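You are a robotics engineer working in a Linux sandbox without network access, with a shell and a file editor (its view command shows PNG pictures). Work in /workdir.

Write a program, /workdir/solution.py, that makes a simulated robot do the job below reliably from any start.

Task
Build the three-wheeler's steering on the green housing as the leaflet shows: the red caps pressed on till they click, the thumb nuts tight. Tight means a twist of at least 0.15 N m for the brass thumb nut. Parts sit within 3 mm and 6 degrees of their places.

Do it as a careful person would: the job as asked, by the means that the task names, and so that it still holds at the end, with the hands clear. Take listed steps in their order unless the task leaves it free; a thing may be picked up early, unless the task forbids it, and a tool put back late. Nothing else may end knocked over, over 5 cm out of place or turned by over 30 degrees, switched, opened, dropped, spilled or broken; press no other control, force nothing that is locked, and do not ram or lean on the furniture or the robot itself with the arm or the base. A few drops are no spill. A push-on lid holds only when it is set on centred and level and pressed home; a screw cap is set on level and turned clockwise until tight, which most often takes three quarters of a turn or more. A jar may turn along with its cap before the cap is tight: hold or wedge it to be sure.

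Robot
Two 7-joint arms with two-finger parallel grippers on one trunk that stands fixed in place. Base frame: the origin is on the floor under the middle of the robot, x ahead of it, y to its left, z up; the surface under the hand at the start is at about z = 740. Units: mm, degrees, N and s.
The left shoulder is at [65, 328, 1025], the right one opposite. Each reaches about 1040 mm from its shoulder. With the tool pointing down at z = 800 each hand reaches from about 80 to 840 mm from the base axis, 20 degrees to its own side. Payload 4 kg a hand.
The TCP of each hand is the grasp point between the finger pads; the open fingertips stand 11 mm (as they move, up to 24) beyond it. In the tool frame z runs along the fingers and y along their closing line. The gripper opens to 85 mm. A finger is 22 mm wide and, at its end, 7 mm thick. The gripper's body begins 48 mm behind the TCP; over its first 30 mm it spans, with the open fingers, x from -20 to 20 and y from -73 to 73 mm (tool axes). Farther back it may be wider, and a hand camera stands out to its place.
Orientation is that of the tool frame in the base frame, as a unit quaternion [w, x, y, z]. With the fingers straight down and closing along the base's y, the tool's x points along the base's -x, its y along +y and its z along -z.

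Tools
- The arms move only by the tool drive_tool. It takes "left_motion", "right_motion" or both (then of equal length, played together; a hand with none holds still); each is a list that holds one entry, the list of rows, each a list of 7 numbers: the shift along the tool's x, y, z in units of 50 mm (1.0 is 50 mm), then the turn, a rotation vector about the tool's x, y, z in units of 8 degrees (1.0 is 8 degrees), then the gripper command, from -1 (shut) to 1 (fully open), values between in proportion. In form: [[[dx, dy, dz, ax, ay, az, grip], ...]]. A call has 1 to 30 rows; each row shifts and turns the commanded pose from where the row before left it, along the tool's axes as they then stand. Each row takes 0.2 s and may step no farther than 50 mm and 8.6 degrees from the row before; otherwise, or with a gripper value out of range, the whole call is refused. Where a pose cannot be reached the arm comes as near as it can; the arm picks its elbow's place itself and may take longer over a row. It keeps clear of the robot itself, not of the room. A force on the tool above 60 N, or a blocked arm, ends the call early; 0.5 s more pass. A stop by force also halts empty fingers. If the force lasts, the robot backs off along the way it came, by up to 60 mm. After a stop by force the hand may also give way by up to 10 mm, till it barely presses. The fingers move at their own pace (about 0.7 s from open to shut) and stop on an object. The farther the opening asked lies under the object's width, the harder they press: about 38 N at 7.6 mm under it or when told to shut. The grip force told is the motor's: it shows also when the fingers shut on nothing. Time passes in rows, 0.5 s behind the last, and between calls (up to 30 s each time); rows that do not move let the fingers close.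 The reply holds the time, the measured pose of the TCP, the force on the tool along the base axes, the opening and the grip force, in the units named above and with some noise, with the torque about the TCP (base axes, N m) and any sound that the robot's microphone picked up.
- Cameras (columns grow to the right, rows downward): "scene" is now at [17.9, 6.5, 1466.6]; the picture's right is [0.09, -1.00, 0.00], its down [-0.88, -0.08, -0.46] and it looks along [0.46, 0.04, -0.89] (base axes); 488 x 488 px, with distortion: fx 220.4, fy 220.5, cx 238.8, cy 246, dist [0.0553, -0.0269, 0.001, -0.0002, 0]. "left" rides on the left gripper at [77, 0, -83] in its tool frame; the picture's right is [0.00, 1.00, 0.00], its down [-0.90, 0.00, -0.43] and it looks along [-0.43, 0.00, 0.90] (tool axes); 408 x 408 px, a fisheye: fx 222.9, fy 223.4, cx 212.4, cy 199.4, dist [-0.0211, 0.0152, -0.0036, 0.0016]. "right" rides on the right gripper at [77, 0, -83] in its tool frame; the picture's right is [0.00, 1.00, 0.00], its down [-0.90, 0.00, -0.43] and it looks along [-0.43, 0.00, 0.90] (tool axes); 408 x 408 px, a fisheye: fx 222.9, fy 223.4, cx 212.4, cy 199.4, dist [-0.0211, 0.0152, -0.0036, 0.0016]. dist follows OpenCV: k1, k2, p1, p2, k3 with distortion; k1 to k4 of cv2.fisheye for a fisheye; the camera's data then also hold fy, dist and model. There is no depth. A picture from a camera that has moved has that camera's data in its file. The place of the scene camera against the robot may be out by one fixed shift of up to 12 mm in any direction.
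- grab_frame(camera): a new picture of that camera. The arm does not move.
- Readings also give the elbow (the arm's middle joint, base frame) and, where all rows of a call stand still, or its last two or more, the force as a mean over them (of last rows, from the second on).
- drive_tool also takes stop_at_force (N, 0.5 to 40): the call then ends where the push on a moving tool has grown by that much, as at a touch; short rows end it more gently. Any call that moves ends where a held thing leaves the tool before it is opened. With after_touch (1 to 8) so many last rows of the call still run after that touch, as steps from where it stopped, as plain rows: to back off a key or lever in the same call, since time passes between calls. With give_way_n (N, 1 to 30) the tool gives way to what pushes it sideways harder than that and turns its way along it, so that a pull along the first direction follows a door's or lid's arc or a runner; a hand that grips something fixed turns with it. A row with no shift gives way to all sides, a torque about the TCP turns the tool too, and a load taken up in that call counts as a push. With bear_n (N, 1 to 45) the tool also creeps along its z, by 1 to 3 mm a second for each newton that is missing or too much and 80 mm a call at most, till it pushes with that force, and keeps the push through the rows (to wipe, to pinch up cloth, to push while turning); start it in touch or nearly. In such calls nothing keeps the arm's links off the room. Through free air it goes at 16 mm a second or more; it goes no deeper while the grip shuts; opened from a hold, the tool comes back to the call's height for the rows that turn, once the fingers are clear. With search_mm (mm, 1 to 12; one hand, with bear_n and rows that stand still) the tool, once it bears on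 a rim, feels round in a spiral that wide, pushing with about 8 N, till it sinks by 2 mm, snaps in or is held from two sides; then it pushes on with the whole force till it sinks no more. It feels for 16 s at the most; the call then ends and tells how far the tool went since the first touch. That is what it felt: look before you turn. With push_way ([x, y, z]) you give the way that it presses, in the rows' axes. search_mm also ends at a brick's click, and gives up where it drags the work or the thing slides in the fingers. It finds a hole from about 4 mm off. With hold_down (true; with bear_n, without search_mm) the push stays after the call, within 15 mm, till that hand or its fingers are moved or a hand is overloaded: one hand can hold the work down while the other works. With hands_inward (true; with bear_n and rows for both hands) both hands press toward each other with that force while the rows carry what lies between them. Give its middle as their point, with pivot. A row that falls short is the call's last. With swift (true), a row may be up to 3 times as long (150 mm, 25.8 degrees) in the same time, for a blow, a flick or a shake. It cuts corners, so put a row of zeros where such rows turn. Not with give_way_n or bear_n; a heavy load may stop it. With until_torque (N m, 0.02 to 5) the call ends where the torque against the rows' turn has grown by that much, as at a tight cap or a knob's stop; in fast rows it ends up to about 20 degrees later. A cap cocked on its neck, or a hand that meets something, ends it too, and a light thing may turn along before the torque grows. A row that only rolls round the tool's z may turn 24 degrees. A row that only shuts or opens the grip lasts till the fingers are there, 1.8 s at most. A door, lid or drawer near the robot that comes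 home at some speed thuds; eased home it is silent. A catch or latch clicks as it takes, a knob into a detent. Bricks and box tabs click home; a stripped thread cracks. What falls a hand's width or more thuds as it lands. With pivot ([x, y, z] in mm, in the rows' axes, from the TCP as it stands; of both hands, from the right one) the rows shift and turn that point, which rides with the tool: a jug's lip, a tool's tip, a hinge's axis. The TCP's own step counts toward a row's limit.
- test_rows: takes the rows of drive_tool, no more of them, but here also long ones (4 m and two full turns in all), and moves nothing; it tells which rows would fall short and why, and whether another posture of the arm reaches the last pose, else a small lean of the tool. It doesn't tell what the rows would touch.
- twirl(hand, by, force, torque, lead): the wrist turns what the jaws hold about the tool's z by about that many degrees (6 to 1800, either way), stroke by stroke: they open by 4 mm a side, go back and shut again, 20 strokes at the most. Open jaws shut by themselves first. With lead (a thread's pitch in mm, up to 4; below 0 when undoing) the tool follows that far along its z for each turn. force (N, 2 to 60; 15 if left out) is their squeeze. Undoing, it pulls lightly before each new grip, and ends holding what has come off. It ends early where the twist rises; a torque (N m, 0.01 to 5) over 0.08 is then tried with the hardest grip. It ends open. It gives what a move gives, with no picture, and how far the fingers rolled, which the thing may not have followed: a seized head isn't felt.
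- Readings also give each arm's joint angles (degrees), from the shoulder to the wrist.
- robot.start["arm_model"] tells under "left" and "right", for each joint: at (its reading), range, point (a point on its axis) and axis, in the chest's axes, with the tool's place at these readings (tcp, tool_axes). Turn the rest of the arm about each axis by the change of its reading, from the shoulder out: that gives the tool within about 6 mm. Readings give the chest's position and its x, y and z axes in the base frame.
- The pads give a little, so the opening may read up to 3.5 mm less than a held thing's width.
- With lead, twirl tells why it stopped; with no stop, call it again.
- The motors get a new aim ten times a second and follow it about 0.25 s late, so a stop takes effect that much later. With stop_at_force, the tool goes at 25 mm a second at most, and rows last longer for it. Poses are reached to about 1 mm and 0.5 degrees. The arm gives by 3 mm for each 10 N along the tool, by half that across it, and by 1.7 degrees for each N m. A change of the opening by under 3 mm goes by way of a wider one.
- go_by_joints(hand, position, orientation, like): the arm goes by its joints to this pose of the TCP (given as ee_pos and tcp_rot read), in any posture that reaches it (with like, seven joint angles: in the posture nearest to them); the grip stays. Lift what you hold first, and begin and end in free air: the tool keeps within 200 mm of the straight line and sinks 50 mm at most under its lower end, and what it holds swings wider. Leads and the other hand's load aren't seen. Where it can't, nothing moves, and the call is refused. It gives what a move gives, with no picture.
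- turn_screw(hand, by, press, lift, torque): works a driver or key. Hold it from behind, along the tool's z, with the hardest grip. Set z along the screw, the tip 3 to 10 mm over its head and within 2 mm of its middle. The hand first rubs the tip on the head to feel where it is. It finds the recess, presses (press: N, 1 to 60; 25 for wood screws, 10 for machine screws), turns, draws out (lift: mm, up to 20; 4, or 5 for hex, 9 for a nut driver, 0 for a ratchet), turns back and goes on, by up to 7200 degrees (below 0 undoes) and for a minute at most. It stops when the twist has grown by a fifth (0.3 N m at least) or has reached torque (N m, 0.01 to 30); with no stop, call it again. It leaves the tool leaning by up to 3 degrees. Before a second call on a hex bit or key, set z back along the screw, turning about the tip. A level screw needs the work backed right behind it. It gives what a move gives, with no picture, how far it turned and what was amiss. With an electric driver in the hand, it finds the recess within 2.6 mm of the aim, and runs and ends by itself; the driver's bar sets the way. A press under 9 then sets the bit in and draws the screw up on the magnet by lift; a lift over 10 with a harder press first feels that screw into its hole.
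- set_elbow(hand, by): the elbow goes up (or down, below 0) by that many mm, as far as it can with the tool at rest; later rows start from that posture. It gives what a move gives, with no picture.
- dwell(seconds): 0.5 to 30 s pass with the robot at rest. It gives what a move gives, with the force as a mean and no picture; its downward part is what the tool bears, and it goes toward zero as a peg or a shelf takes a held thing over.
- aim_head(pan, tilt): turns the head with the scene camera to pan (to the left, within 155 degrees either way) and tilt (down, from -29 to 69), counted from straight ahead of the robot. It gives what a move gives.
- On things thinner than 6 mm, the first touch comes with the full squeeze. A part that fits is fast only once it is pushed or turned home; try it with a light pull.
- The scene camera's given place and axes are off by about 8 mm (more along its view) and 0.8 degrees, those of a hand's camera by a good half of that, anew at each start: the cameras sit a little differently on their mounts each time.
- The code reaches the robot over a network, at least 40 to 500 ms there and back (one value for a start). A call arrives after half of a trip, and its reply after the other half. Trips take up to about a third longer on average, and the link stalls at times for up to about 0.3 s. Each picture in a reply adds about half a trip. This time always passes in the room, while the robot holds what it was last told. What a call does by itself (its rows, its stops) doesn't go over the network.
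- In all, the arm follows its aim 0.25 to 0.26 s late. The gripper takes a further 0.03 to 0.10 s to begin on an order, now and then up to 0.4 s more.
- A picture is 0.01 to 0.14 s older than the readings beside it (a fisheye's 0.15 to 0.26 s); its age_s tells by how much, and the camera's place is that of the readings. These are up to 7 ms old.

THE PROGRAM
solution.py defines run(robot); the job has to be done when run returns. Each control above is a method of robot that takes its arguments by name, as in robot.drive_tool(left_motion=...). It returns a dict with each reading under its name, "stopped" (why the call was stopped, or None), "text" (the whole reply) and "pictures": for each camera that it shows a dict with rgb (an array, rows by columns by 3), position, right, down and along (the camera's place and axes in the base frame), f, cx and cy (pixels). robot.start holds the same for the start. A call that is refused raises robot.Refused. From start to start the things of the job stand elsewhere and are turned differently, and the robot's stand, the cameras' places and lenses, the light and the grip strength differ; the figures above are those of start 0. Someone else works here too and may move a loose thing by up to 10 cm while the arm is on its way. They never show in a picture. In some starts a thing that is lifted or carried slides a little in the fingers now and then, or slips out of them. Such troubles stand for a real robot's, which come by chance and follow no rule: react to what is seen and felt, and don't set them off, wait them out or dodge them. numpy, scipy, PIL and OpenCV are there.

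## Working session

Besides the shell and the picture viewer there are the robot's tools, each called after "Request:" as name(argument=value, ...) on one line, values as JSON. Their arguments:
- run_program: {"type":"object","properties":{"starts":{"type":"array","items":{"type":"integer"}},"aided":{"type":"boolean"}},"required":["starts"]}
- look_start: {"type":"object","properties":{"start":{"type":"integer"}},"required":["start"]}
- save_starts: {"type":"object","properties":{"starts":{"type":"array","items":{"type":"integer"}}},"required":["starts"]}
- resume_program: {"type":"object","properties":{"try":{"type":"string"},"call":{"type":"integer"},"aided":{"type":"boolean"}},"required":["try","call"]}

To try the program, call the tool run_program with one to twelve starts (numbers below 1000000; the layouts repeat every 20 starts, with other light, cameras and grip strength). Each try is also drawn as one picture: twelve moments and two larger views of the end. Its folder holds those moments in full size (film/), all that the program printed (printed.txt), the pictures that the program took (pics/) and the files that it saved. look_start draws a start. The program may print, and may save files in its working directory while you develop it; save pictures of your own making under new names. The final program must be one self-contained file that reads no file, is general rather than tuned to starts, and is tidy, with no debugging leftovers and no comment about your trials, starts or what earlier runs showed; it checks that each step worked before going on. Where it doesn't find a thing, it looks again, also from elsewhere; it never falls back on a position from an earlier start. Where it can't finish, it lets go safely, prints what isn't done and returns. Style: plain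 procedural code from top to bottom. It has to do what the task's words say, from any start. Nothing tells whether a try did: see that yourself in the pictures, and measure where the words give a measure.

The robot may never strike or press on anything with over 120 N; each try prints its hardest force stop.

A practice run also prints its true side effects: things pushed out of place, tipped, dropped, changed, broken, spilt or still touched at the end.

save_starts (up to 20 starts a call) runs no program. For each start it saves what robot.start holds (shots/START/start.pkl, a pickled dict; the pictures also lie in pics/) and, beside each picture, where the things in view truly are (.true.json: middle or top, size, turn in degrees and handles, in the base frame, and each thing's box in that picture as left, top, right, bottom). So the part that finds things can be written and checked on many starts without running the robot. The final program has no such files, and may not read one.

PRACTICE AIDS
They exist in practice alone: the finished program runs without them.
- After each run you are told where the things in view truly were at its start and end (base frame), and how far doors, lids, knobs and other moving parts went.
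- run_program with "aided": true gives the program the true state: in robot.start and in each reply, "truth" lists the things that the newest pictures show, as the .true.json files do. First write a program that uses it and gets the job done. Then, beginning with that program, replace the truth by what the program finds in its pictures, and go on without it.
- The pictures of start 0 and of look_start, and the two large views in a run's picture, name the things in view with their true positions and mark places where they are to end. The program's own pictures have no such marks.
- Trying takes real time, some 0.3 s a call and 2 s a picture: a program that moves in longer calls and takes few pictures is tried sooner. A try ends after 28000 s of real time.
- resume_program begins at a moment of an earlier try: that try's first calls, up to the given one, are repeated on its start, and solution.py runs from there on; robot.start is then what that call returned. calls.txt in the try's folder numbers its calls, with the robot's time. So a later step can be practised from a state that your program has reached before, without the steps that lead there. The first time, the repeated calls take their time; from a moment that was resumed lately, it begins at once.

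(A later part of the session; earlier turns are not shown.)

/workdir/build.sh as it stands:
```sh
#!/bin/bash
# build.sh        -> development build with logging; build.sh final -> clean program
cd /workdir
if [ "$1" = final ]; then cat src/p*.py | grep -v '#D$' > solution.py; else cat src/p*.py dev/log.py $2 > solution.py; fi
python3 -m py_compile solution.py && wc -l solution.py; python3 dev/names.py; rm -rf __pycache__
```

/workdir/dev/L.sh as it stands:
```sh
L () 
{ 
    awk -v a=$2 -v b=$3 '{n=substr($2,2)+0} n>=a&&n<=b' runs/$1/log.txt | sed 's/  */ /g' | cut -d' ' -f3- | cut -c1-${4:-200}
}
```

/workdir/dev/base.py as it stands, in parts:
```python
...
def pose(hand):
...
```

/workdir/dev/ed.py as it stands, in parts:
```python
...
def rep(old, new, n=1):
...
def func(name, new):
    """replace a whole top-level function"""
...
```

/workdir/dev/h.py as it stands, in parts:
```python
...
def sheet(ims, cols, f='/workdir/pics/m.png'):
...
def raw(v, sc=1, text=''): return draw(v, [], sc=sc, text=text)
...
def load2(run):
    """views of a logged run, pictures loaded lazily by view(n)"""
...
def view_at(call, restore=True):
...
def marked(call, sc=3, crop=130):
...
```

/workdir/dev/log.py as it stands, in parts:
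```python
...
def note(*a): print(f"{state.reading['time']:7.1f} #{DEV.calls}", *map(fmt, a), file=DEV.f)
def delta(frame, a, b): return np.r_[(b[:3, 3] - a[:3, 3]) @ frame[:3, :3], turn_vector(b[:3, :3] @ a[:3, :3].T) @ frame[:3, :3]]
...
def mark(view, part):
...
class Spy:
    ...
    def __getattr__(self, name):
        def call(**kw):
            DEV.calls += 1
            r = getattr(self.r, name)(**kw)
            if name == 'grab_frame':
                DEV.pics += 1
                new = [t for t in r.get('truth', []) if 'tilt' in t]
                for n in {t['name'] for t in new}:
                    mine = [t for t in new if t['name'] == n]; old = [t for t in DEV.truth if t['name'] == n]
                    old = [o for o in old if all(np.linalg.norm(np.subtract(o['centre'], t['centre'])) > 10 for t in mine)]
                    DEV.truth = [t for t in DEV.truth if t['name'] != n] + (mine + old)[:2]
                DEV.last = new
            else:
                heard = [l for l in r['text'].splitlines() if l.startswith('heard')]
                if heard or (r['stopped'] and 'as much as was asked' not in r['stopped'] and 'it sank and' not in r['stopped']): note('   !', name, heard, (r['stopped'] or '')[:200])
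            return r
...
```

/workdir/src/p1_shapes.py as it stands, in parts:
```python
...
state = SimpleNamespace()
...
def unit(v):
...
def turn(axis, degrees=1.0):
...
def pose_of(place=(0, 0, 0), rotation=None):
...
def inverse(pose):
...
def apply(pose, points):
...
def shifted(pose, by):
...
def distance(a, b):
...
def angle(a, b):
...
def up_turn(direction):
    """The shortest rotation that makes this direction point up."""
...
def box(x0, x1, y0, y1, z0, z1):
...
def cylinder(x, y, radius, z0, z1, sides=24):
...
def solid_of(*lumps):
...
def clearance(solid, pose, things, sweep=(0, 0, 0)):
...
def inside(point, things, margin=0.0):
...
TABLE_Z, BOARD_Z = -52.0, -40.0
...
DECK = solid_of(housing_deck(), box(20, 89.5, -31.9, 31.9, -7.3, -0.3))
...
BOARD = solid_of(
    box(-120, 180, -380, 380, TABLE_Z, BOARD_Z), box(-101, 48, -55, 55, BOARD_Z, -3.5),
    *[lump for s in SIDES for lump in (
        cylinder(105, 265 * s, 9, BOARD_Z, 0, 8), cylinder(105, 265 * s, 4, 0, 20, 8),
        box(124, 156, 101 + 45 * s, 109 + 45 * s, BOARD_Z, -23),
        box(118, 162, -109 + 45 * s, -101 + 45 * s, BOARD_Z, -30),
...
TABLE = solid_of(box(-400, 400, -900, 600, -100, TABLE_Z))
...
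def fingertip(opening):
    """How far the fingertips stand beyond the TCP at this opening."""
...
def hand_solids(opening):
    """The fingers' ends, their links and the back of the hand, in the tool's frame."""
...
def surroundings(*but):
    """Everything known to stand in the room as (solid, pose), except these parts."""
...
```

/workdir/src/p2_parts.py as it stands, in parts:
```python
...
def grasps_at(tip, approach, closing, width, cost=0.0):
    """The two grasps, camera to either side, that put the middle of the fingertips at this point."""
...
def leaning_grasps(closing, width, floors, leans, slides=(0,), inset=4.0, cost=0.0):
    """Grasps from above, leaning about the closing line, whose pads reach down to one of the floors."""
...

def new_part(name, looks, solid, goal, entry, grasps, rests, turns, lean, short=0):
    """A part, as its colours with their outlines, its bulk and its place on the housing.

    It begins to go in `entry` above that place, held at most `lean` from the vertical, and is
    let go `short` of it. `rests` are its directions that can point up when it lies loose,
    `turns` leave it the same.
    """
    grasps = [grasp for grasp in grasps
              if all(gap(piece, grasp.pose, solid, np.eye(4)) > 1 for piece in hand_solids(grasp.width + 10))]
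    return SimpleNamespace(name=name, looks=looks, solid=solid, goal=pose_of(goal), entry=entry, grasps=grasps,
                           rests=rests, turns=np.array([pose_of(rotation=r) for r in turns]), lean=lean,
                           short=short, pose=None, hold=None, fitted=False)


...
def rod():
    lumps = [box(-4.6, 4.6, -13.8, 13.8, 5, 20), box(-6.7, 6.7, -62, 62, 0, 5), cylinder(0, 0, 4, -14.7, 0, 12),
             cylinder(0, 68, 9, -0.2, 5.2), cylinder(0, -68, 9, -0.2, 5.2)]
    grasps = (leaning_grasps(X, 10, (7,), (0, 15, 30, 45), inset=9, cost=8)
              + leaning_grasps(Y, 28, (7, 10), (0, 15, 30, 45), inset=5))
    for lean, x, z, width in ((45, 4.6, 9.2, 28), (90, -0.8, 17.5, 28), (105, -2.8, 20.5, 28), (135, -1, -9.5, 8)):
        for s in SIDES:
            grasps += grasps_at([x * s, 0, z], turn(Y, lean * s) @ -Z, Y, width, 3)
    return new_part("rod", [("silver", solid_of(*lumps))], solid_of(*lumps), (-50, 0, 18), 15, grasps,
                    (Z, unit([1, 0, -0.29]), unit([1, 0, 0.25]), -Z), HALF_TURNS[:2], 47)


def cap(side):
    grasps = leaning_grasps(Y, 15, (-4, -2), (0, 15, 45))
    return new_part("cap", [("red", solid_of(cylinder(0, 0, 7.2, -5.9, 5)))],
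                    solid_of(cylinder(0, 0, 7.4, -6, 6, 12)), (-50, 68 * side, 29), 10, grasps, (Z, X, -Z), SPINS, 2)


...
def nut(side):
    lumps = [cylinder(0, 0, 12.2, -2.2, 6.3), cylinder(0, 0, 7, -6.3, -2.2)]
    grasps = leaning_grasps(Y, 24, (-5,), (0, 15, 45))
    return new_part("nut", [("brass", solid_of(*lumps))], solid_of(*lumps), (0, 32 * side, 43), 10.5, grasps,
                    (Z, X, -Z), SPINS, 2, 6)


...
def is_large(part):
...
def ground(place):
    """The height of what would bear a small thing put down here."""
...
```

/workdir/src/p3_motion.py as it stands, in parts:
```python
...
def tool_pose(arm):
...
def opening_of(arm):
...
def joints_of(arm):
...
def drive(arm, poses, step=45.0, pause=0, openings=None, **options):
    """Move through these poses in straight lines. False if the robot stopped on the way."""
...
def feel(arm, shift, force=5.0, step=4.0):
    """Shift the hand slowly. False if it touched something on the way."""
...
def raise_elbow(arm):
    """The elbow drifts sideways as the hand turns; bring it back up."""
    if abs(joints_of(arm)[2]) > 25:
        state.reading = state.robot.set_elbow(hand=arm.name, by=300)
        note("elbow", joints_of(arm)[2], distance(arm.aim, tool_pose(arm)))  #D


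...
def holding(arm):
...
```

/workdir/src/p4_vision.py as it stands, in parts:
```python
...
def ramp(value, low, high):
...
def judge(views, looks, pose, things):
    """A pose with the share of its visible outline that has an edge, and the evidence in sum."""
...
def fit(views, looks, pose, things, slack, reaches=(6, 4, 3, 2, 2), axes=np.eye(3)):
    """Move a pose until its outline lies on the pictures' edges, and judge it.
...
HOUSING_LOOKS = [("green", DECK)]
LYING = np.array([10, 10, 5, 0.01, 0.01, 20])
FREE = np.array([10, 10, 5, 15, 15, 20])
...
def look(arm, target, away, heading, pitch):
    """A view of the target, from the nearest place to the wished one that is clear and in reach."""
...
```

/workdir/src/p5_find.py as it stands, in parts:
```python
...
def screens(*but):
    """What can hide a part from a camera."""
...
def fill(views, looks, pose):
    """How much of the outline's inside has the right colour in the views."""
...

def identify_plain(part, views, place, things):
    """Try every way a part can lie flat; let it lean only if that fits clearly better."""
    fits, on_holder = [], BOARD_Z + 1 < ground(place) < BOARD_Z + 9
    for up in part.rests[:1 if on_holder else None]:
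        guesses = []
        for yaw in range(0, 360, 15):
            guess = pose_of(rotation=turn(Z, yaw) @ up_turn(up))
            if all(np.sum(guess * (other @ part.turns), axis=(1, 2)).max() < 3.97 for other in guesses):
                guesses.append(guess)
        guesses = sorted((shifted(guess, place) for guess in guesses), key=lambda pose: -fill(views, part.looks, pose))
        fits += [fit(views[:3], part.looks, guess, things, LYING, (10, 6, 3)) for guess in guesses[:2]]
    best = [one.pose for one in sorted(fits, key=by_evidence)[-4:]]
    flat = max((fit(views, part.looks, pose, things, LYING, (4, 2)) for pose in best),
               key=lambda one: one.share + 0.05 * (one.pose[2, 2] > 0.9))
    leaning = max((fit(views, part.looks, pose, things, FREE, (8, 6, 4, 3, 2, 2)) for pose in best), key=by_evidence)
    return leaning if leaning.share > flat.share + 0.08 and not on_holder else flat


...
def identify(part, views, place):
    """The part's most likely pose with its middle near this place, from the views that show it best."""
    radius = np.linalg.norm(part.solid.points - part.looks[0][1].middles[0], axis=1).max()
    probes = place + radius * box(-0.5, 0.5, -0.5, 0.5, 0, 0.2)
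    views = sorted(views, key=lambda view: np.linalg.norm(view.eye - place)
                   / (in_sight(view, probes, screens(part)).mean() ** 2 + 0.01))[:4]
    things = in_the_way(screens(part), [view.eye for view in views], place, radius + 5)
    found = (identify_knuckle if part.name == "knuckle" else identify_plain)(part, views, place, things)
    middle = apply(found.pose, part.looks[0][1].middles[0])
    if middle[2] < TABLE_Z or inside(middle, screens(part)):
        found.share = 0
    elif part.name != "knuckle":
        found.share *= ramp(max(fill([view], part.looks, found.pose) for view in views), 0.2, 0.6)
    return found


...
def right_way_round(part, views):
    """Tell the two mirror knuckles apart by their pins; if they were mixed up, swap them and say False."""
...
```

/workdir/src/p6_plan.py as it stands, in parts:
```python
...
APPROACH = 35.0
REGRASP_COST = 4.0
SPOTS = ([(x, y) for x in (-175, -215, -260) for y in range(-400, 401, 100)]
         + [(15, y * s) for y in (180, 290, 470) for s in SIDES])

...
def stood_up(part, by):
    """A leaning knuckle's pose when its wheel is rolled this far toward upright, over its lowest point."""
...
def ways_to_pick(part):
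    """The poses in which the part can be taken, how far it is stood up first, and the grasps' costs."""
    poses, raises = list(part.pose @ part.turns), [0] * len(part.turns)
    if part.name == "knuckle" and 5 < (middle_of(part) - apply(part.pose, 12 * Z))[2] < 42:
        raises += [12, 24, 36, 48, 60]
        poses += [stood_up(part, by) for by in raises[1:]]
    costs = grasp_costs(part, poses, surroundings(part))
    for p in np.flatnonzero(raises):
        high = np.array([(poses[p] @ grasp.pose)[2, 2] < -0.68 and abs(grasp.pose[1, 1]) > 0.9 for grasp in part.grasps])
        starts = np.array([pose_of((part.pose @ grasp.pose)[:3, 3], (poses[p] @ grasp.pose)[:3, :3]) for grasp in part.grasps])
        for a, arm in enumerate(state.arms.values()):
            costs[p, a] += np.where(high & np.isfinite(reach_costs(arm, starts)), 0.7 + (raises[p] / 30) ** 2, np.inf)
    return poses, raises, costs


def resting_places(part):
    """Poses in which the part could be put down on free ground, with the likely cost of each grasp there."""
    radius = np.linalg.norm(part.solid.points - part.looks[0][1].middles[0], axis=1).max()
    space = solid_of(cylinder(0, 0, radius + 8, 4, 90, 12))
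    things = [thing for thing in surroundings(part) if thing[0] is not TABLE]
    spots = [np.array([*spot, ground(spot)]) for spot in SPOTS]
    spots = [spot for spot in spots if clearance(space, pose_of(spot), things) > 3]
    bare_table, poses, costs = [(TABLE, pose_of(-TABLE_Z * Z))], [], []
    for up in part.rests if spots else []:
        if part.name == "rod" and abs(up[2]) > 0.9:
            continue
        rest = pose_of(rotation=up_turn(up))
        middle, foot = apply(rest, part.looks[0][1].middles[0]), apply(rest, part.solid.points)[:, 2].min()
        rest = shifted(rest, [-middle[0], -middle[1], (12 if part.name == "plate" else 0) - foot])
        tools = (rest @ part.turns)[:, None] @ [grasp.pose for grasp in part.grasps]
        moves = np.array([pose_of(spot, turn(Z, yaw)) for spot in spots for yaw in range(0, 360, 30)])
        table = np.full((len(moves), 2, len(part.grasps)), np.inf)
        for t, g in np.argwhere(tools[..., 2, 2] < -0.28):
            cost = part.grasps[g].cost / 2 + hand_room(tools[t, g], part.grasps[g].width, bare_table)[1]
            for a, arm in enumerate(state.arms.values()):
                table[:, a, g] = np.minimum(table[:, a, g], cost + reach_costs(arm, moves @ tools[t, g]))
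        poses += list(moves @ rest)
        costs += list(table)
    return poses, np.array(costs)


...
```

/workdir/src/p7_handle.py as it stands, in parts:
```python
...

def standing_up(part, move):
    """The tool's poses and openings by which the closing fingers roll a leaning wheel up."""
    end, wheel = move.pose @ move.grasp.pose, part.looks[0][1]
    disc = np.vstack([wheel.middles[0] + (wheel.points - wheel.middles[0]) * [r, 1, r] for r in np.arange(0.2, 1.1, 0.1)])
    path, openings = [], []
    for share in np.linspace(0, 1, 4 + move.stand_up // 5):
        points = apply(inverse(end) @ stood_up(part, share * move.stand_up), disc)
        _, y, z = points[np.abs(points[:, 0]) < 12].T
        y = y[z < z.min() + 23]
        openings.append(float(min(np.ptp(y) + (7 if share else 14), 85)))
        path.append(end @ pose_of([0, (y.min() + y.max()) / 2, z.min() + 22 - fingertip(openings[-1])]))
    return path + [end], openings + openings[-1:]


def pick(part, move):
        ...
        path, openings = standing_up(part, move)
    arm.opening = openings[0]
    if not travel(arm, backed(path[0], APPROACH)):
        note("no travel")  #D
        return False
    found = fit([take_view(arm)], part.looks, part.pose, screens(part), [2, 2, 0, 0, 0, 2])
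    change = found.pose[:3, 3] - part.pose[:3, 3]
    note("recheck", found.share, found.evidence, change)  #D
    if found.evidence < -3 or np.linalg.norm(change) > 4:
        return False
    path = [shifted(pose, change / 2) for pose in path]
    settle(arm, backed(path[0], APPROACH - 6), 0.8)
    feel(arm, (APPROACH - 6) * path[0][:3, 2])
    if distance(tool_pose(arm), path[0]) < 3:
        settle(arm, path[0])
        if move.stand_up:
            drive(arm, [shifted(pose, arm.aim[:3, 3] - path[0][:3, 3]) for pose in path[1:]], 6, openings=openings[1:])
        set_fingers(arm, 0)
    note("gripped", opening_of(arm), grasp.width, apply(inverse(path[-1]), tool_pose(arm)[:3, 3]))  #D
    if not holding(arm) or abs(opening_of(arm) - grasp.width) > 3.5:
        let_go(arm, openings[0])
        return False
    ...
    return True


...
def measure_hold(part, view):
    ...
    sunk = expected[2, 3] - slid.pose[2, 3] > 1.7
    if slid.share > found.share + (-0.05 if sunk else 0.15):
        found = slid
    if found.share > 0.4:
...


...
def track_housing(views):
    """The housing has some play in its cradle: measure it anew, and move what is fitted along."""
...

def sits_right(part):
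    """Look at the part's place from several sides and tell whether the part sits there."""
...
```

View /workdir/pics/m.png

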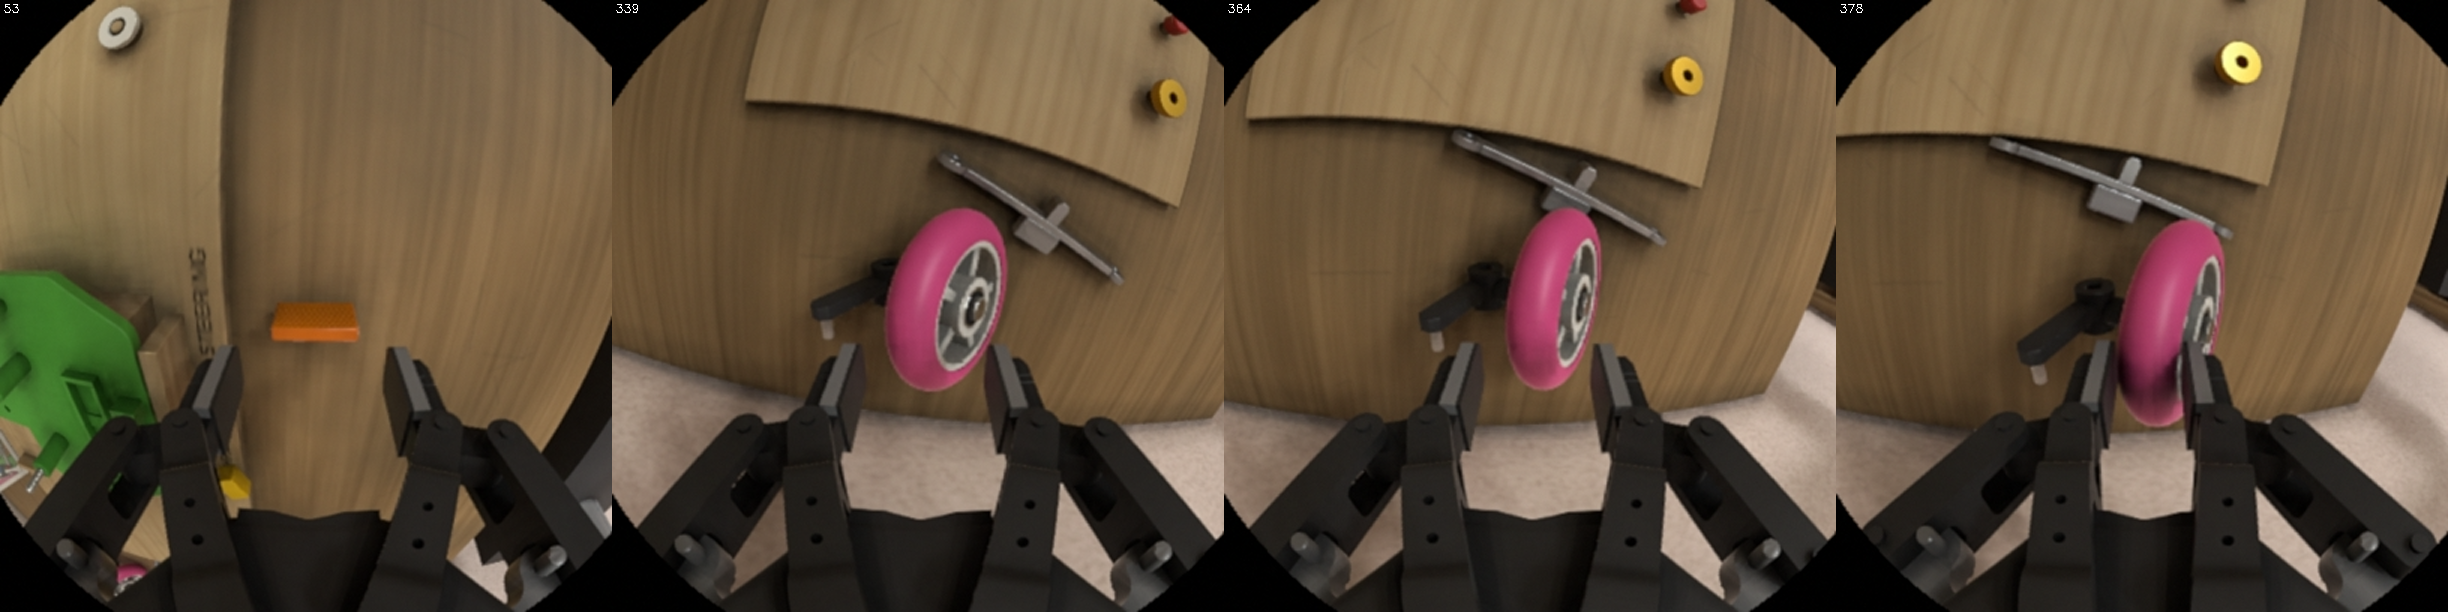

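```bash
cd /workdir && export OMP_NUM_THREADS=1; cat > dev/d3.py <<'E'
exec(open('/workdir/dev/h.py').read())
load2('015_start2')
v=view_at(516); rod=state.parts[7]; pose=rod.pose; things=screens(rod)
vs=[view_at(c,False) for c in (505,507,509,512,514,516,553)]
base=list(rod.solid.lumps)
res=[]
for hx in (4,5,6,6.7):
  for hy in (3.3,3.8,4.3):
    for L in (13.5,14.2,15):
      for tp in (0,1.5):
        l=base[:2]+[np.vstack([box(-hx,hx,-hy,hy,-L+3,0),box(-hx,hx,-hy+tp,hy-tp,-L,0)])]+base[3:]
        f=judge(vs,[('silver',solid_of(*l))],pose,things); res.append((round(f.evidence,1),hx,hy,L,tp))
print(sorted(res)[::-1][:8], judge(vs,rod.looks,pose,things).evidence)
E
python3 dev/d3.py
```

```text
[(np.float64(255.6), 6, 4.3, 15, 1.5), (np.float64(254.4), 6.7, 4.3, 15, 1.5), (np.float64(252.8), 6.7, 3.8, 15, 1.5), (np.float64(252.0), 6.7, 4.3, 14.2, 1.5), (np.float64(251.7), 6.7, 4.3, 13.5, 1.5), (np.float64(250.3), 6.7, 4.3, 14.2, 0), (np.float64(249.4), 6, 3.8, 15, 1.5), (np.float64(248.9), 6.7, 3.8, 14.2, 1.5)] 217.36614435936008
```

```bash
cd /workdir && export OMP_NUM_THREADS=1; cp -r src src_015; cat > dev/e1.py <<'E'
exec(open('/workdir/dev/ed.py').read())
# rod
rep('''    lumps = [box(-4.6, 4.6, -13.8, 13.8, 5, 20), box(-6.7, 6.7, -62, 62, 0, 5), cylinder(0, 0, 4, -14.7, 0, 12),
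''','''    tongue = np.vstack([box(-6, 6, -4, 4, -12, 0), box(-6, 6, -2.7, 2.7, -14.8, 0)])
    lumps = [box(-4.6, 4.6, -13.8, 13.8, 5, 20), box(-6.7, 6.7, -62, 62, 0, 5), tongue,
''')
rep('(Z, unit([1, 0, -0.29]), unit([1, 0, 0.25]), -Z)','(Z, X, unit([1, 0, -0.29]), -Z)')
rep('''    for up in part.rests if spots else []:
        if part.name == "rod" and abs(up[2]) > 0.9:
            continue
''','''    ups = [unit([1, 0, 0.15])] if part.name == "rod" else part.rests
    for up in ups if spots else []:
''')
rep('''(12 if part.name == "plate" else 0) - foot])''','''PADS_BELOW.get(part.name, 0) - foot])''')
rep('''REGRASP_COST = 4.0
''','''REGRASP_COST = 4.0
PADS_BELOW = {"plate": 12, "bush": 6, "cap": 5, "nut": 3}
''')
# cap / nut grasps
rep('''def new_part(''','''def toppled_grasps(radius, foot, top, corners):
    """Grasps for a round part that lies on its side or on its head.

    Those at 45 degrees turn it over by a quarter; their pads reach out to `corners`, given as (x, z).
    """
    grasps = []
    for up, closing, width, floor, at in ((X, Y, 2 * radius, 2 - radius, (foot + top) / 2),
                                          (X, X, top - foot, 2 - radius, (foot + top) / 2),
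                                          (-Z, Y, 2 * radius, 1 - top, 0)):
        for grasp in leaning_grasps(closing, width, (floor,), (0, 15) if closing is Y else (0,), cost=2):
            grasp.pose = pose_of(at * Z, up_turn(up).T) @ grasp.pose
            grasps.append(grasp)
    for x, z in corners:
        approach = unit([1, 0, np.sign(z)])
        grasps += grasps_at([x, 0, z] - 11 * approach, approach, Y, 2 * radius, 1.5)
    return grasps


def new_part(''')
rep('''    grasps = leaning_grasps(Y, 15, (-4, -2), (0, 15, 45))
''','''    grasps = leaning_grasps(Y, 15, (-4, -2), (0, 15, 45)) + toppled_grasps(7.5, -6, 6, ((6.3, -9.5), (10.8, 5)))
''')
rep('''    grasps = leaning_grasps(Y, 24, (-5,), (0, 15, 45))
''','''    grasps = leaning_grasps(Y, 24, (-5,), (0, 15, 45)) + toppled_grasps(12, -2.2, 6.3, ((11, -7), (13.5, 5.3)))
''')
# stand-up
func('standing_up','''
def standing_up(part, move, depth):
    """The tool's poses and openings by which the closing fingers, this deep over the rim, roll a leaning wheel up."""
    end, wheel = move.pose @ move.grasp.pose, part.looks[0][1]
    disc = np.vstack([wheel.middles[0] + (wheel.points - wheel.middles[0]) * [r, 1, r] for r in np.arange(0.2, 1.1, 0.1)])
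    path, openings = [], []
    for share in np.linspace(0, 1, 4 + move.stand_up // 5):
        points = apply(inverse(end) @ stood_up(part, share * move.stand_up), disc)
        _, y, z = points[np.abs(points[:, 0]) < 12].T
        y = y[z < z.min() + depth + 1]
        openings.append(float(min(np.ptp(y) + (4 if share else 12), 85)))
        path.append(end @ pose_of([0, (y.min() + y.max()) / 2, z.min() + depth - fingertip(openings[-1])]))
    body = [(solid, part.pose) for _, solid in part.looks[1:]]
    if depth > 22 and clearance(hand_solids(openings[0])[0], path[0], body + surroundings(part)) < 1:
        return standing_up(part, move, depth - 5)
    note("stand depth", depth)  #D
    return path + [end], openings + openings[-1:]
''')
rep('standing_up(part, move)\n','standing_up(part, move, 32)\n')
rep('''        high = np.array([(poses[p] @ grasp.pose)[2, 2] < -0.68 and abs(grasp.pose[1, 1]) > 0.9 for grasp in part.grasps])
''','''        high = np.array([(poses[p] @ grasp.pose)[2, 2] < -0.68 and grasp.cost < 1 for grasp in part.grasps])
''')
rep('''    if found.evidence < -3 or np.linalg.norm(change) > 4:
''','''    if (found.evidence < -3 and found.share < 0.28) or np.linalg.norm(change) > 4:
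''')
rep('''    feel(arm, (APPROACH - 6) * path[0][:3, 2])
    if distance(tool_pose(arm), path[0]) < 3:
''','''    if feel(arm, (APPROACH - 6) * path[0][:3, 2]) or distance(tool_pose(arm), path[0]) < 3:
''')
rep('''    if not holding(arm) or abs(opening_of(arm) - grasp.width) > 3.5:
''','''    if not holding(arm) or not -3.5 < opening_of(arm) - grasp.width < (7 if move.stand_up else 3.5):
''')
rep('''    if slid.share > found.share + (-0.05 if sunk else 0.15):
''','''    if slid.share > found.share + (0.15 if not sunk else 0.07 if is_large(part) else -0.05):
''')
rep('''        note("elbow", joints_of(arm)[2], distance(arm.aim, tool_pose(arm)))  #D
''','''        before = distance(arm.aim, tool_pose(arm))  #D
        drive(arm, [arm.aim], pause=2)
        note("elbow", joints_of(arm)[2], before, distance(arm.aim, tool_pose(arm)))  #D
''')
rep('''note('   !', name, heard, (r['stopped'] or '')[:200])''','''note('   !', name, heard, (r['stopped'] or '')[:90], r['left_ft_force'], r['right_ft_force'])''')
# support
func('identify_plain','''
def borne(part, found):
    """The fit, marked down if it would have the part sink into the ground or hang in the air."""
    sunk = -clearance(part.solid, found.pose, [(TABLE, np.eye(4)), (BOARD, np.eye(4)), (DECK, state.housing)])
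    found.share -= 0.15 * ramp(max(sunk, clearance(part.solid, found.pose, surroundings(part))), 1.5, 3.5)
    return found


def identify_plain(part, views, place, things):
    """Try every way a part can lie flat; let it lean only if that fits clearly better."""
    flats = []
    for up in part.rests:
        guesses = []
        for yaw in range(0, 360, 15):
            guess = pose_of(rotation=turn(Z, yaw) @ up_turn(up))
            if all(np.sum(guess * (other @ part.turns), axis=(1, 2)).max() < 3.97 for other in guesses):
                guesses.append(guess)
        guesses = sorted((shifted(guess, place) for guess in guesses), key=lambda pose: -fill(views, part.looks, pose))
        flats += [fit(views[:3], part.looks, guess, things, LYING, (10, 6, 3)) for guess in guesses[:2]]
    best = [one.pose for one in sorted(flats, key=by_evidence)[-4:]]
    flat = max((borne(part, fit(views, part.looks, pose, things, LYING, (4, 2))) for pose in best),
               key=lambda one: one.share + 0.05 * (one.pose[2, 2] > 0.9))
    leaning = max((borne(part, fit(views, part.looks, pose, things, FREE, (8, 6, 4, 3, 2, 2))) for pose in best),
                  key=by_evidence)
    return leaning if leaning.share > flat.share + 0.08 else flat
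''')
rep('''    flats = []
    for up in part.rests:
''','''    flats, on_holder = [], BOARD_Z + 1 < ground(place) < BOARD_Z + 9
    for up in part.rests[:1 if on_holder else None]:
''')
rep('''    return leaning if leaning.share > flat.share + 0.08 else flat''','''    return leaning if leaning.share > flat.share + 0.08 and not on_holder else flat''')
rep('''    if middle[2] < TABLE_Z or inside(middle, screens(part)):
''','''    on_its_pin = np.hypot(*(middle - (state.housing @ part.goal)[:3, 3])[:2]) < 5 and middle[2] > 0
    if middle[2] < TABLE_Z or (inside(middle, screens(part)) and not on_its_pin):
''')
func('sits_right','''
def steady(view):
    """Correct a view's camera place by the housing's outline in it."""
    things = [(solid, pose) for solid, pose in screens() if solid is not DECK]
    found = fit([view], HOUSING_LOOKS, state.housing, things, [1, 1, 0.5, 0.2, 0.2, 0.3], (3, 2, 2))
    view.pose = state.housing @ inverse(found.pose) @ view.pose
    view.eye = view.pose[:3, 3]


def sits_right(part):
    """Look at the part's place from several sides and tell whether the part sits there."""
    goal, views = state.housing @ part.goal, []
    arm = max(state.arms.values(), key=lambda one: distance(one.aim, one.home))
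    for sides in (((50, 55), (110, 75), (250, 60)), ((180, 45), (90, 40))):
        views += [look(arm, goal[:3, 3], 175, -arm.side * heading, pitch) for heading, pitch in sides]
        track_housing(views)
        for view in views:
            steady(view)
        goal = state.housing @ part.goal
        found = fit(views, part.looks, goal, screens(part), [2, 2, 1.5, 3, 3, 6])
        part.pose = found.pose
        tilt = np.degrees(np.arccos(min(part.pose[2, 2], 1)))
        note("sits", found.share, found.evidence, delta(np.eye(4), goal, part.pose))  #D
        [mark(view, part) for view in views]  #D
        if found.share > 0.45 and distance(part.pose, goal) < 2.5 and tilt < 5 and angle(part.pose, goal) < 12:
            return part.name != "knuckle" or right_way_round(part, views)
    return False
''')
E
python3 dev/e1.py && ./build.sh && python3 dev/st.py '015*' sits holderr searched | cut -c1-220; cat dev/c17.py | head -50
```

```text
1757 solution.py
unused: {'os', 'copy'}
015_start11 #349 intool knuckle [-3.2 -9.2 63.5] err [ 2.4 -0.6 1.1] tilt 70 32 was None
015_start11 #413 intool rod [ 0.3 0.1 28. ] err [-1.9 -0.9 1.9] tilt 6 0 was None
015_start12 #259 intool knuckle [-3.1 23.1 41.8] err [-0.4 0.5 1.9] tilt 34 34 was None
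015_start13 #355 intool rod [-0.2 0. 34.8] err [ 0.3 -0.2 -1. ] tilt 0 1 was [-0.1, -0.2, 30.9]
015_start14 #160 intool block [10.6 -0. 24.1] err [0.2 0.3 0.6] tilt 0 92 was None
015_start14 #162 intool block [10.7 0.5 24.5] err [ 0.3 -0.3 0.1] tilt 0 92 was [10.6, -0.0, 24.1]
015_start2 #378 intool knuckle [-1.7 -8.1 61. ] err [-1.8 -3.2 0.6] tilt 83 90 was None
015_start2 #633 intool rod [-14.4 0. 22.5] err [-0.3 -0. -0.3] tilt 100 91 was None
015_start2 #697 intool rod [ 0.7 0. 32. ] err [-0.8 -0.2 6.1] tilt 109 90 was None
015_start7 #154 intool block [-6.8 -0.8 28.5] err [-0.8 0.8 -0.3] tilt 8 0 was [-7.1, -0.1, 29.3]
holderr block 54 min [ -0.8  -0.8  -1.  -92. ] max [0.6 1.  1.7 8. ]
holderr bush 46 min [-0.7 -0.7 -0.5 -1. ] max [0.8 0.8 1.2 1. ]
holderr cap 40 min [-0.5 -0.7 -0.6 -1. ] max [1.1 1.  1.5 1. ]
holderr knuckle 59 min [-1.8 -3.2 -0.6 -7. ] max [ 2.4  0.9  1.9 38. ]
holderr nut 37 min [-1.2 -1.  -0.4 -1. ] max [1.  0.8 1.5 2. ]
holderr plate 21 min [-1.9  0.  -0.9 -1. ] max [0.4 1.2 1.  1. ]
holderr reflector 26 min [-0.9 -0.9 -0.3 -1. ] max [0.6 0.8 1.2 1. ]
holderr rod 24 min [-1.9 -0.9 -1.3 -2. ] max [ 0.4  1.   6.1 19. ]
searched block 6 min [-2.2 -2.6 -0.6] max [0.6 1.2 1.7]
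searched bush 9 min [-1.3 -1.7  4.7] max [1.  0.8 6.2]
searched knuckle 7 min [-0.4 -0.3 -1. ] max [0.9 1.2 0.1]
searched nut 1 min [-1.3  1.7  0.1] max [-1.3  1.7  0.1]
searched reflector 2 min [-1.1 -0.9 -0.2] max [-0.2  2.3 -0. ]
searched rod 1 min [ 0.5  1.  -1.7] max [ 0.5  1.  -1.7]
sits block 24 min [ 7.6 -1.1 -0.6 -0.2 -1.6 -2.4 -0.4] max [9.6 0.5 0.4 1.  3.7 4.6 0.8]
sits bush 23 min [ 8.2 -0.9 -0.8  0.7 -2.2 -0.4 -1.8] max [ 9.3 -0.1  0.3  2.8  3.8  2.9  1.7]
sits cap 20 min [ 7.7 -0.6 -1.7 -0.6 -2.3 -1.9 -1.3] max [9.3 0.4 2.1 0.5 2.  0.6 2.2]
sits knuckle 22 min [ 5.7 -1.3 -0.8 -0.9 -2.  -0.6 -4.5] max [7.1 0.2 1.2 0.4 2.2 1.4 3. ]
sits nut 18 min [ 7.4 -0.7 -0.2  0.3 -2.7 -0.6 -3.6] max [ 8.3 -0.2  0.4  1.8  2.7  2.7  2.9]
sits plate 10 min [ 8.7 -1.  -0.6 -0.2 -0.2 -4.6 -0.5] max [9.4 0.2 0.5 0.9 0.1 3.1 0.1]
sits reflector 12 min [ 7.3 -0.4 -0.7 -0.2 -0.1 -1.2 -0.3] max [9.4 0.5 0.6 1.6 1.5 0.4 0.9]
sits rod 10 min [ 7.6 -0.3 -0.5 -0.5 -0.1 -3.3 -0.2] max [ 8.7  0.8  1.5  0.4  0.4 -1.1  0.3]
exec(open('dev/h.py').read())
def why(p):
    things=surroundings(p); names={id(v):k for k,v in globals().items() if isinstance(v,SimpleNamespace) and k.isupper()}; names.update({id(q.solid):q.name for q in state.parts}); out=[]
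    for pose in p.pose@p.turns:
      for g in p.grasps:
        t=pose@g.pose
        if t[2,2]>-.29: continue
        arm=min(state.arms.values(),key=lambda a:(reach_costs(a,t),np.linalg.norm(wrist_from_shoulder(a,t))))
        over=np.linalg.norm(wrist_from_shoulder(arm,t))-730
        c=[min((gap(s,t,*th,-35*t[:3,2]),names.get(id(th[0]),'cloth')) for th in things) for s in hand_solids(g.width+5.5)]
        out.append((min(c[0][0],c[1][0]-1.5,c[2][0]-6,-over),f"w{g.width} sk{g.askew} z{t[:3,2]} over {over:.0f} rc {float(reach_costs(arm,t)):.1f} "+' '.join(f'{a:.0f}{b}' for a,b in c)))
    for o in sorted(out,key=lambda o:-o[0])[:5]: print(o[1])
def chain(p):
    o=p.name
    for k in range(5):
        m=plan(p)
        if m is None: print(o,'NONE'); why(p); return
        tool=m.pose@m.grasp.pose
        o+=f" {m.arm.name[0]}w{m.grasp.width:.0f}{'k'*m.grasp.askew} l{np.degrees(np.arccos(-tool[2,2]*.99999)):.0f}"+(f' s{m.stand_up}' if m.stand_up else '')+f' c{m.cost:.1f}'
        if m.rest is None: break
        p.pose=m.rest; o+=f' ->{middle_of(p)[:2].round()}{p.pose[2,:3].round(1)}'
    print(o)
if __name__=='__main__' and len(sys.argv)==1:
    load2('014_start1')
    for p in state.parts[10:]: chain(p); p.pose=p.goal
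    load2('014_start4')
    for p in state.parts[5:7]: chain(p); p.pose=p.goal
    for i,k in ((2,6),(0,5),(1,5)):
        r=RUNS[i]; vs,tr=load(r); state.cloth=spot_cloth([v for v in vs if v.tag in('over','cal')])
        for n,(p,q) in enumerate(zip(state.parts,pickle.load(open(f'dev/poses{r[-2:]}.pkl','rb')))): p.pose=q if n>=k else p.goal
        print(r[-2:],state.arms[1].board[:3,3],state.parts[k].pose[:3].T.ravel())
        for p in state.parts[k:8]: chain(p); p.pose=p.goal
```

```bash
cd /workdir && export OMP_NUM_THREADS=1; source dev/L.sh; L 015_start10 372 404 170 | grep -v elbow; L 015_start12 297 301 170;  L 015_start9 240 242 170; L 015_start11 347 349 170; cat > dev/d4.py <<'E'
exec(open('/workdir/dev/h.py').read())
ims=[]
for r,cs in (('10',(374,381)),('11',(338,349)),('9',(229,242)),('12',(288,301))):
    load2('015_start'+r)
    for c in cs: ims.append(marked(c,1.3,0) if c==cs[1] else raw(view_at(c),1.3,str(c)))
sheet(ims,4)
E
python3 dev/d4.py
```

```text
#372 examined knuckle [ 275.2 -344.6 -10.3] True
#372 examined knuckle [ 256.4 -313.5 -10.3] True
#372 ? knuckle [ 267. -326.1 -22.3] tilt 89 [-0.8 -0.6 0. ] truth [ 267.2 -325.5 -22.2] err [-0.2 -0.6 -0. ] tilt 90 yaw -66.00
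#372 MOVE right 24 cost 8.41 stand 12 tool [ 0.4 -0.3 -0.9] rest ([-179.4 -400.9 -43.4] [-0.6 -0.6 0.6])
#375 recheck 0.69 68.40 [ 0.4 -0.2 0. ]
#379 gripped 26.20 24 [ 0.1 0.9 -0.9]
#381 hold 0.39 -1.98 [ 1.6 1.6 4.8 -3.9 0.4 2.4] slid 0.87 118.76 [-2.6 3.9 14.9 -6.3 -0.4 -0.3]
#381 intool knuckle [ -1.2 -19.9 50.8] err [-0.5 0.3 0.9] tilt 89 89
#381 REPLAN (6.91 False)
#384 set down [-180. -400.5 -40.6] 2.73
#386 ===== knuckle -68.00
#394 examined knuckle [-215.5 -399.7 -7. ] True
#394 ? knuckle [-192.6 -399.4 -19.8] tilt 54 [-0.6 -0.6 0.6] truth [-192.9 -399. -19.2] err [ 0.2 -0.4 -0.5] tilt 55 yaw 169.00
#394 MOVE right 24 cost 1.08 stand 0 tool [-0.4 0.6 -0.7] rest None
#396 recheck 0.74 71.54 [-0.4 1.2 0. ]
#400 gripped 23.90 24 [-0.1 0.6 -0.3]
#402 hold 0.76 76.01 [-0. 0.1 0.1 0.5 -0.3 0.3] slid 0.76 76.03 [-0.2 0.1 0.1 0.6 -1.1 0.2]
#402 intool knuckle [ -3.2 -24. 41.1] err [-0.1 0.9 0.6] tilt 54 54
#403 ! drive_tool [] stopped in row 23 (right hand): the held thing left the tool; the commanded pose is now the measured one
#403 TRAVEL FAILED [ -10.6 -115.1 109.4] [ 0.3 -0. -1. ] 0.89 0.14 [ 23.5 35.6 10.9 87.7 -20.6 46.3 44.4] [ 30.3 34.8 0. 88.3 -11.6 44.6 37.4]
#403 LOST
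#297 gripped 26.70 24 [-0.5 0.1 -1.9]
#297 draw out [-17.5 -30.3 0. ]
#301 hold 0.39 -2.42 [ 1.4 -1.3 7.4 6.7 -1.1 -3.2] slid 0.89 104.47 [ 0.5 -4.5 15.7 10.8 -8.5 -1. ]
#301 intool knuckle [-4.1 16.7 55.5] err [0.2 0.3 1.3] tilt 147 147
#301 REPLAN (13.89 False)
#240 gripped 26.80 24 [-0.6 -0.7 -0.3]
#242 hold 0.44 9.36 [ 0.7 1.7 6.4 -4.4 -0.4 0.2] slid 0.83 98.42 [ 0.3 2.1 13. -4.7 -0. 0.3]
#242 intool knuckle [ -3.3 -20.8 52.6] err [0.4 0.4 0.5] tilt 153 153
#242 REPLAN (13.14 False)
#347 gripped 27.00 24 [-0.2 -0.5 -1.8]
#349 hold 0.19 -52.32 [-2.2 0.6 1.6 -1.3 -2.1 4.9] slid 0.48 17.13 [ 12. 15.3 18. -16.1 65.8 -9.2]
#349 intool knuckle [-3.2 -9.2 63.5] err [ 2.4 -0.6 1.1] tilt 70 32
#349 REPLAN (6.22 False)
```

View /workdir/pics/m.png

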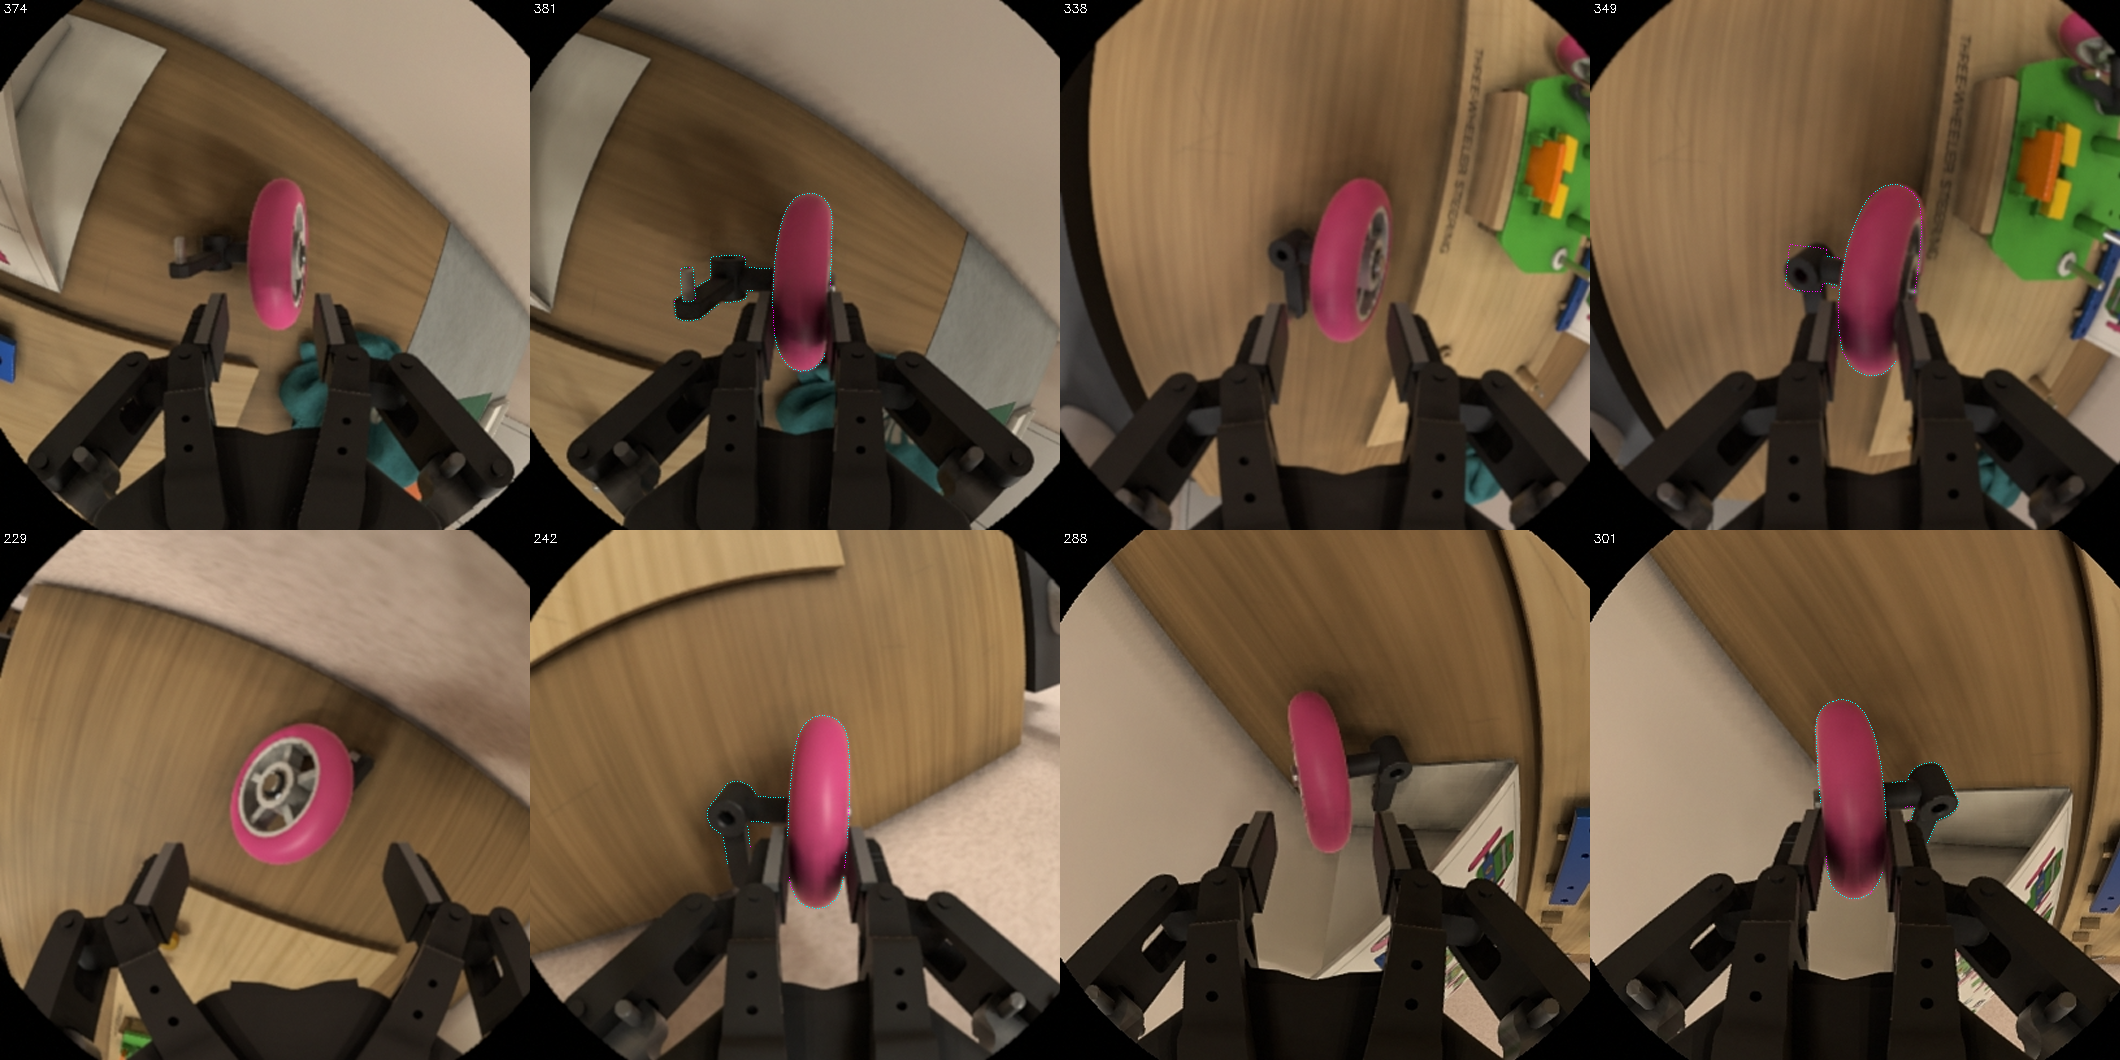

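```bash
cd /workdir && export OMP_NUM_THREADS=1; cat > dev/d4.py <<'E'
exec(open('/workdir/dev/h.py').read())
for r,cs in (('10',(375,381)),('11',(338,349)),('9',(229,242)),('12',(288,301)),('2',(364,378)),('7',(299,310)),('13',(273,280))):
    load2('015_start'+r)
    for c in cs:
        v=view_at(c); t=min([t for t in v.truth if 'knuckle' in t['name']],key=lambda t:np.linalg.norm(t['c']-v.tool[:3,3]))
        print(r,v.call,v.opening,v.tool[:3,3],t['c'],t['tilt'],t['yaw'])
E
python3 dev/d4.py; sed -n 375,381p runs/015_start10/calls.txt
```

```text
10 375 41.2 [ 237.04 -314.33   59.07] [ 267.23 -325.46  -22.23] 90 -66.0
10 381 25.1 [ 260.61 -341.35   55.67] [ 274.21 -340.46    2.77] 89 -68.0
11 338 43.2 [-220.8   -82.5    69.02] [-210.3   -86.3   -22.08] 35 7.0
11 349 26.3 [-181.    -78.33   65.02] [-177.3   -80.33    0.92] 32 7.0
9 227 85.3 [-27.43 499.17  87.02] [-11.41 508.24 -21.78] 145 -13.0
9 242 25.3 [-23.91 508.07  58.82] [-24.41 511.27   2.22] 153 -13.0
12 288 41.9 [ 256.75 -271.11   57.19] [ 294.3  -238.46  -21.91] 145 -32.0
12 301 25.8 [ 274.41 -298.53   56.89] [ 292.25 -272.46    8.09] 147 -38.0
2 364 43.1 [ 14.84 468.08  63.63] [  1.64 466.1  -22.37] 90 12.0
2 378 26.3 [-25.47 458.75  62.53] [-34.37 459.17   1.63] 90 12.0
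7 299 45.3 [ 65.54 418.33  68.4 ] [ 84.5  433.66 -21.6 ] 35 144.0
7 310 23.8 [100.69 403.9   62.9 ] [ 98.48 428.6   18.4 ] 10 145.0
13 272 85.5 [  56.2  -468.85   87.38] [  31.83 -454.    -19.22] 125 -99.0
13 280 40.3 [  30.78 -431.4    52.78] [  31.83 -454.    -19.22] 125 -99.0
375 820.0 s grab_frame
376 821.4 s drive_tool
377 823.7 s drive_tool
378 825.9 s drive_tool
379 827.2 s drive_tool
380 829.2 s drive_tool
381 829.4 s grab_frame
```

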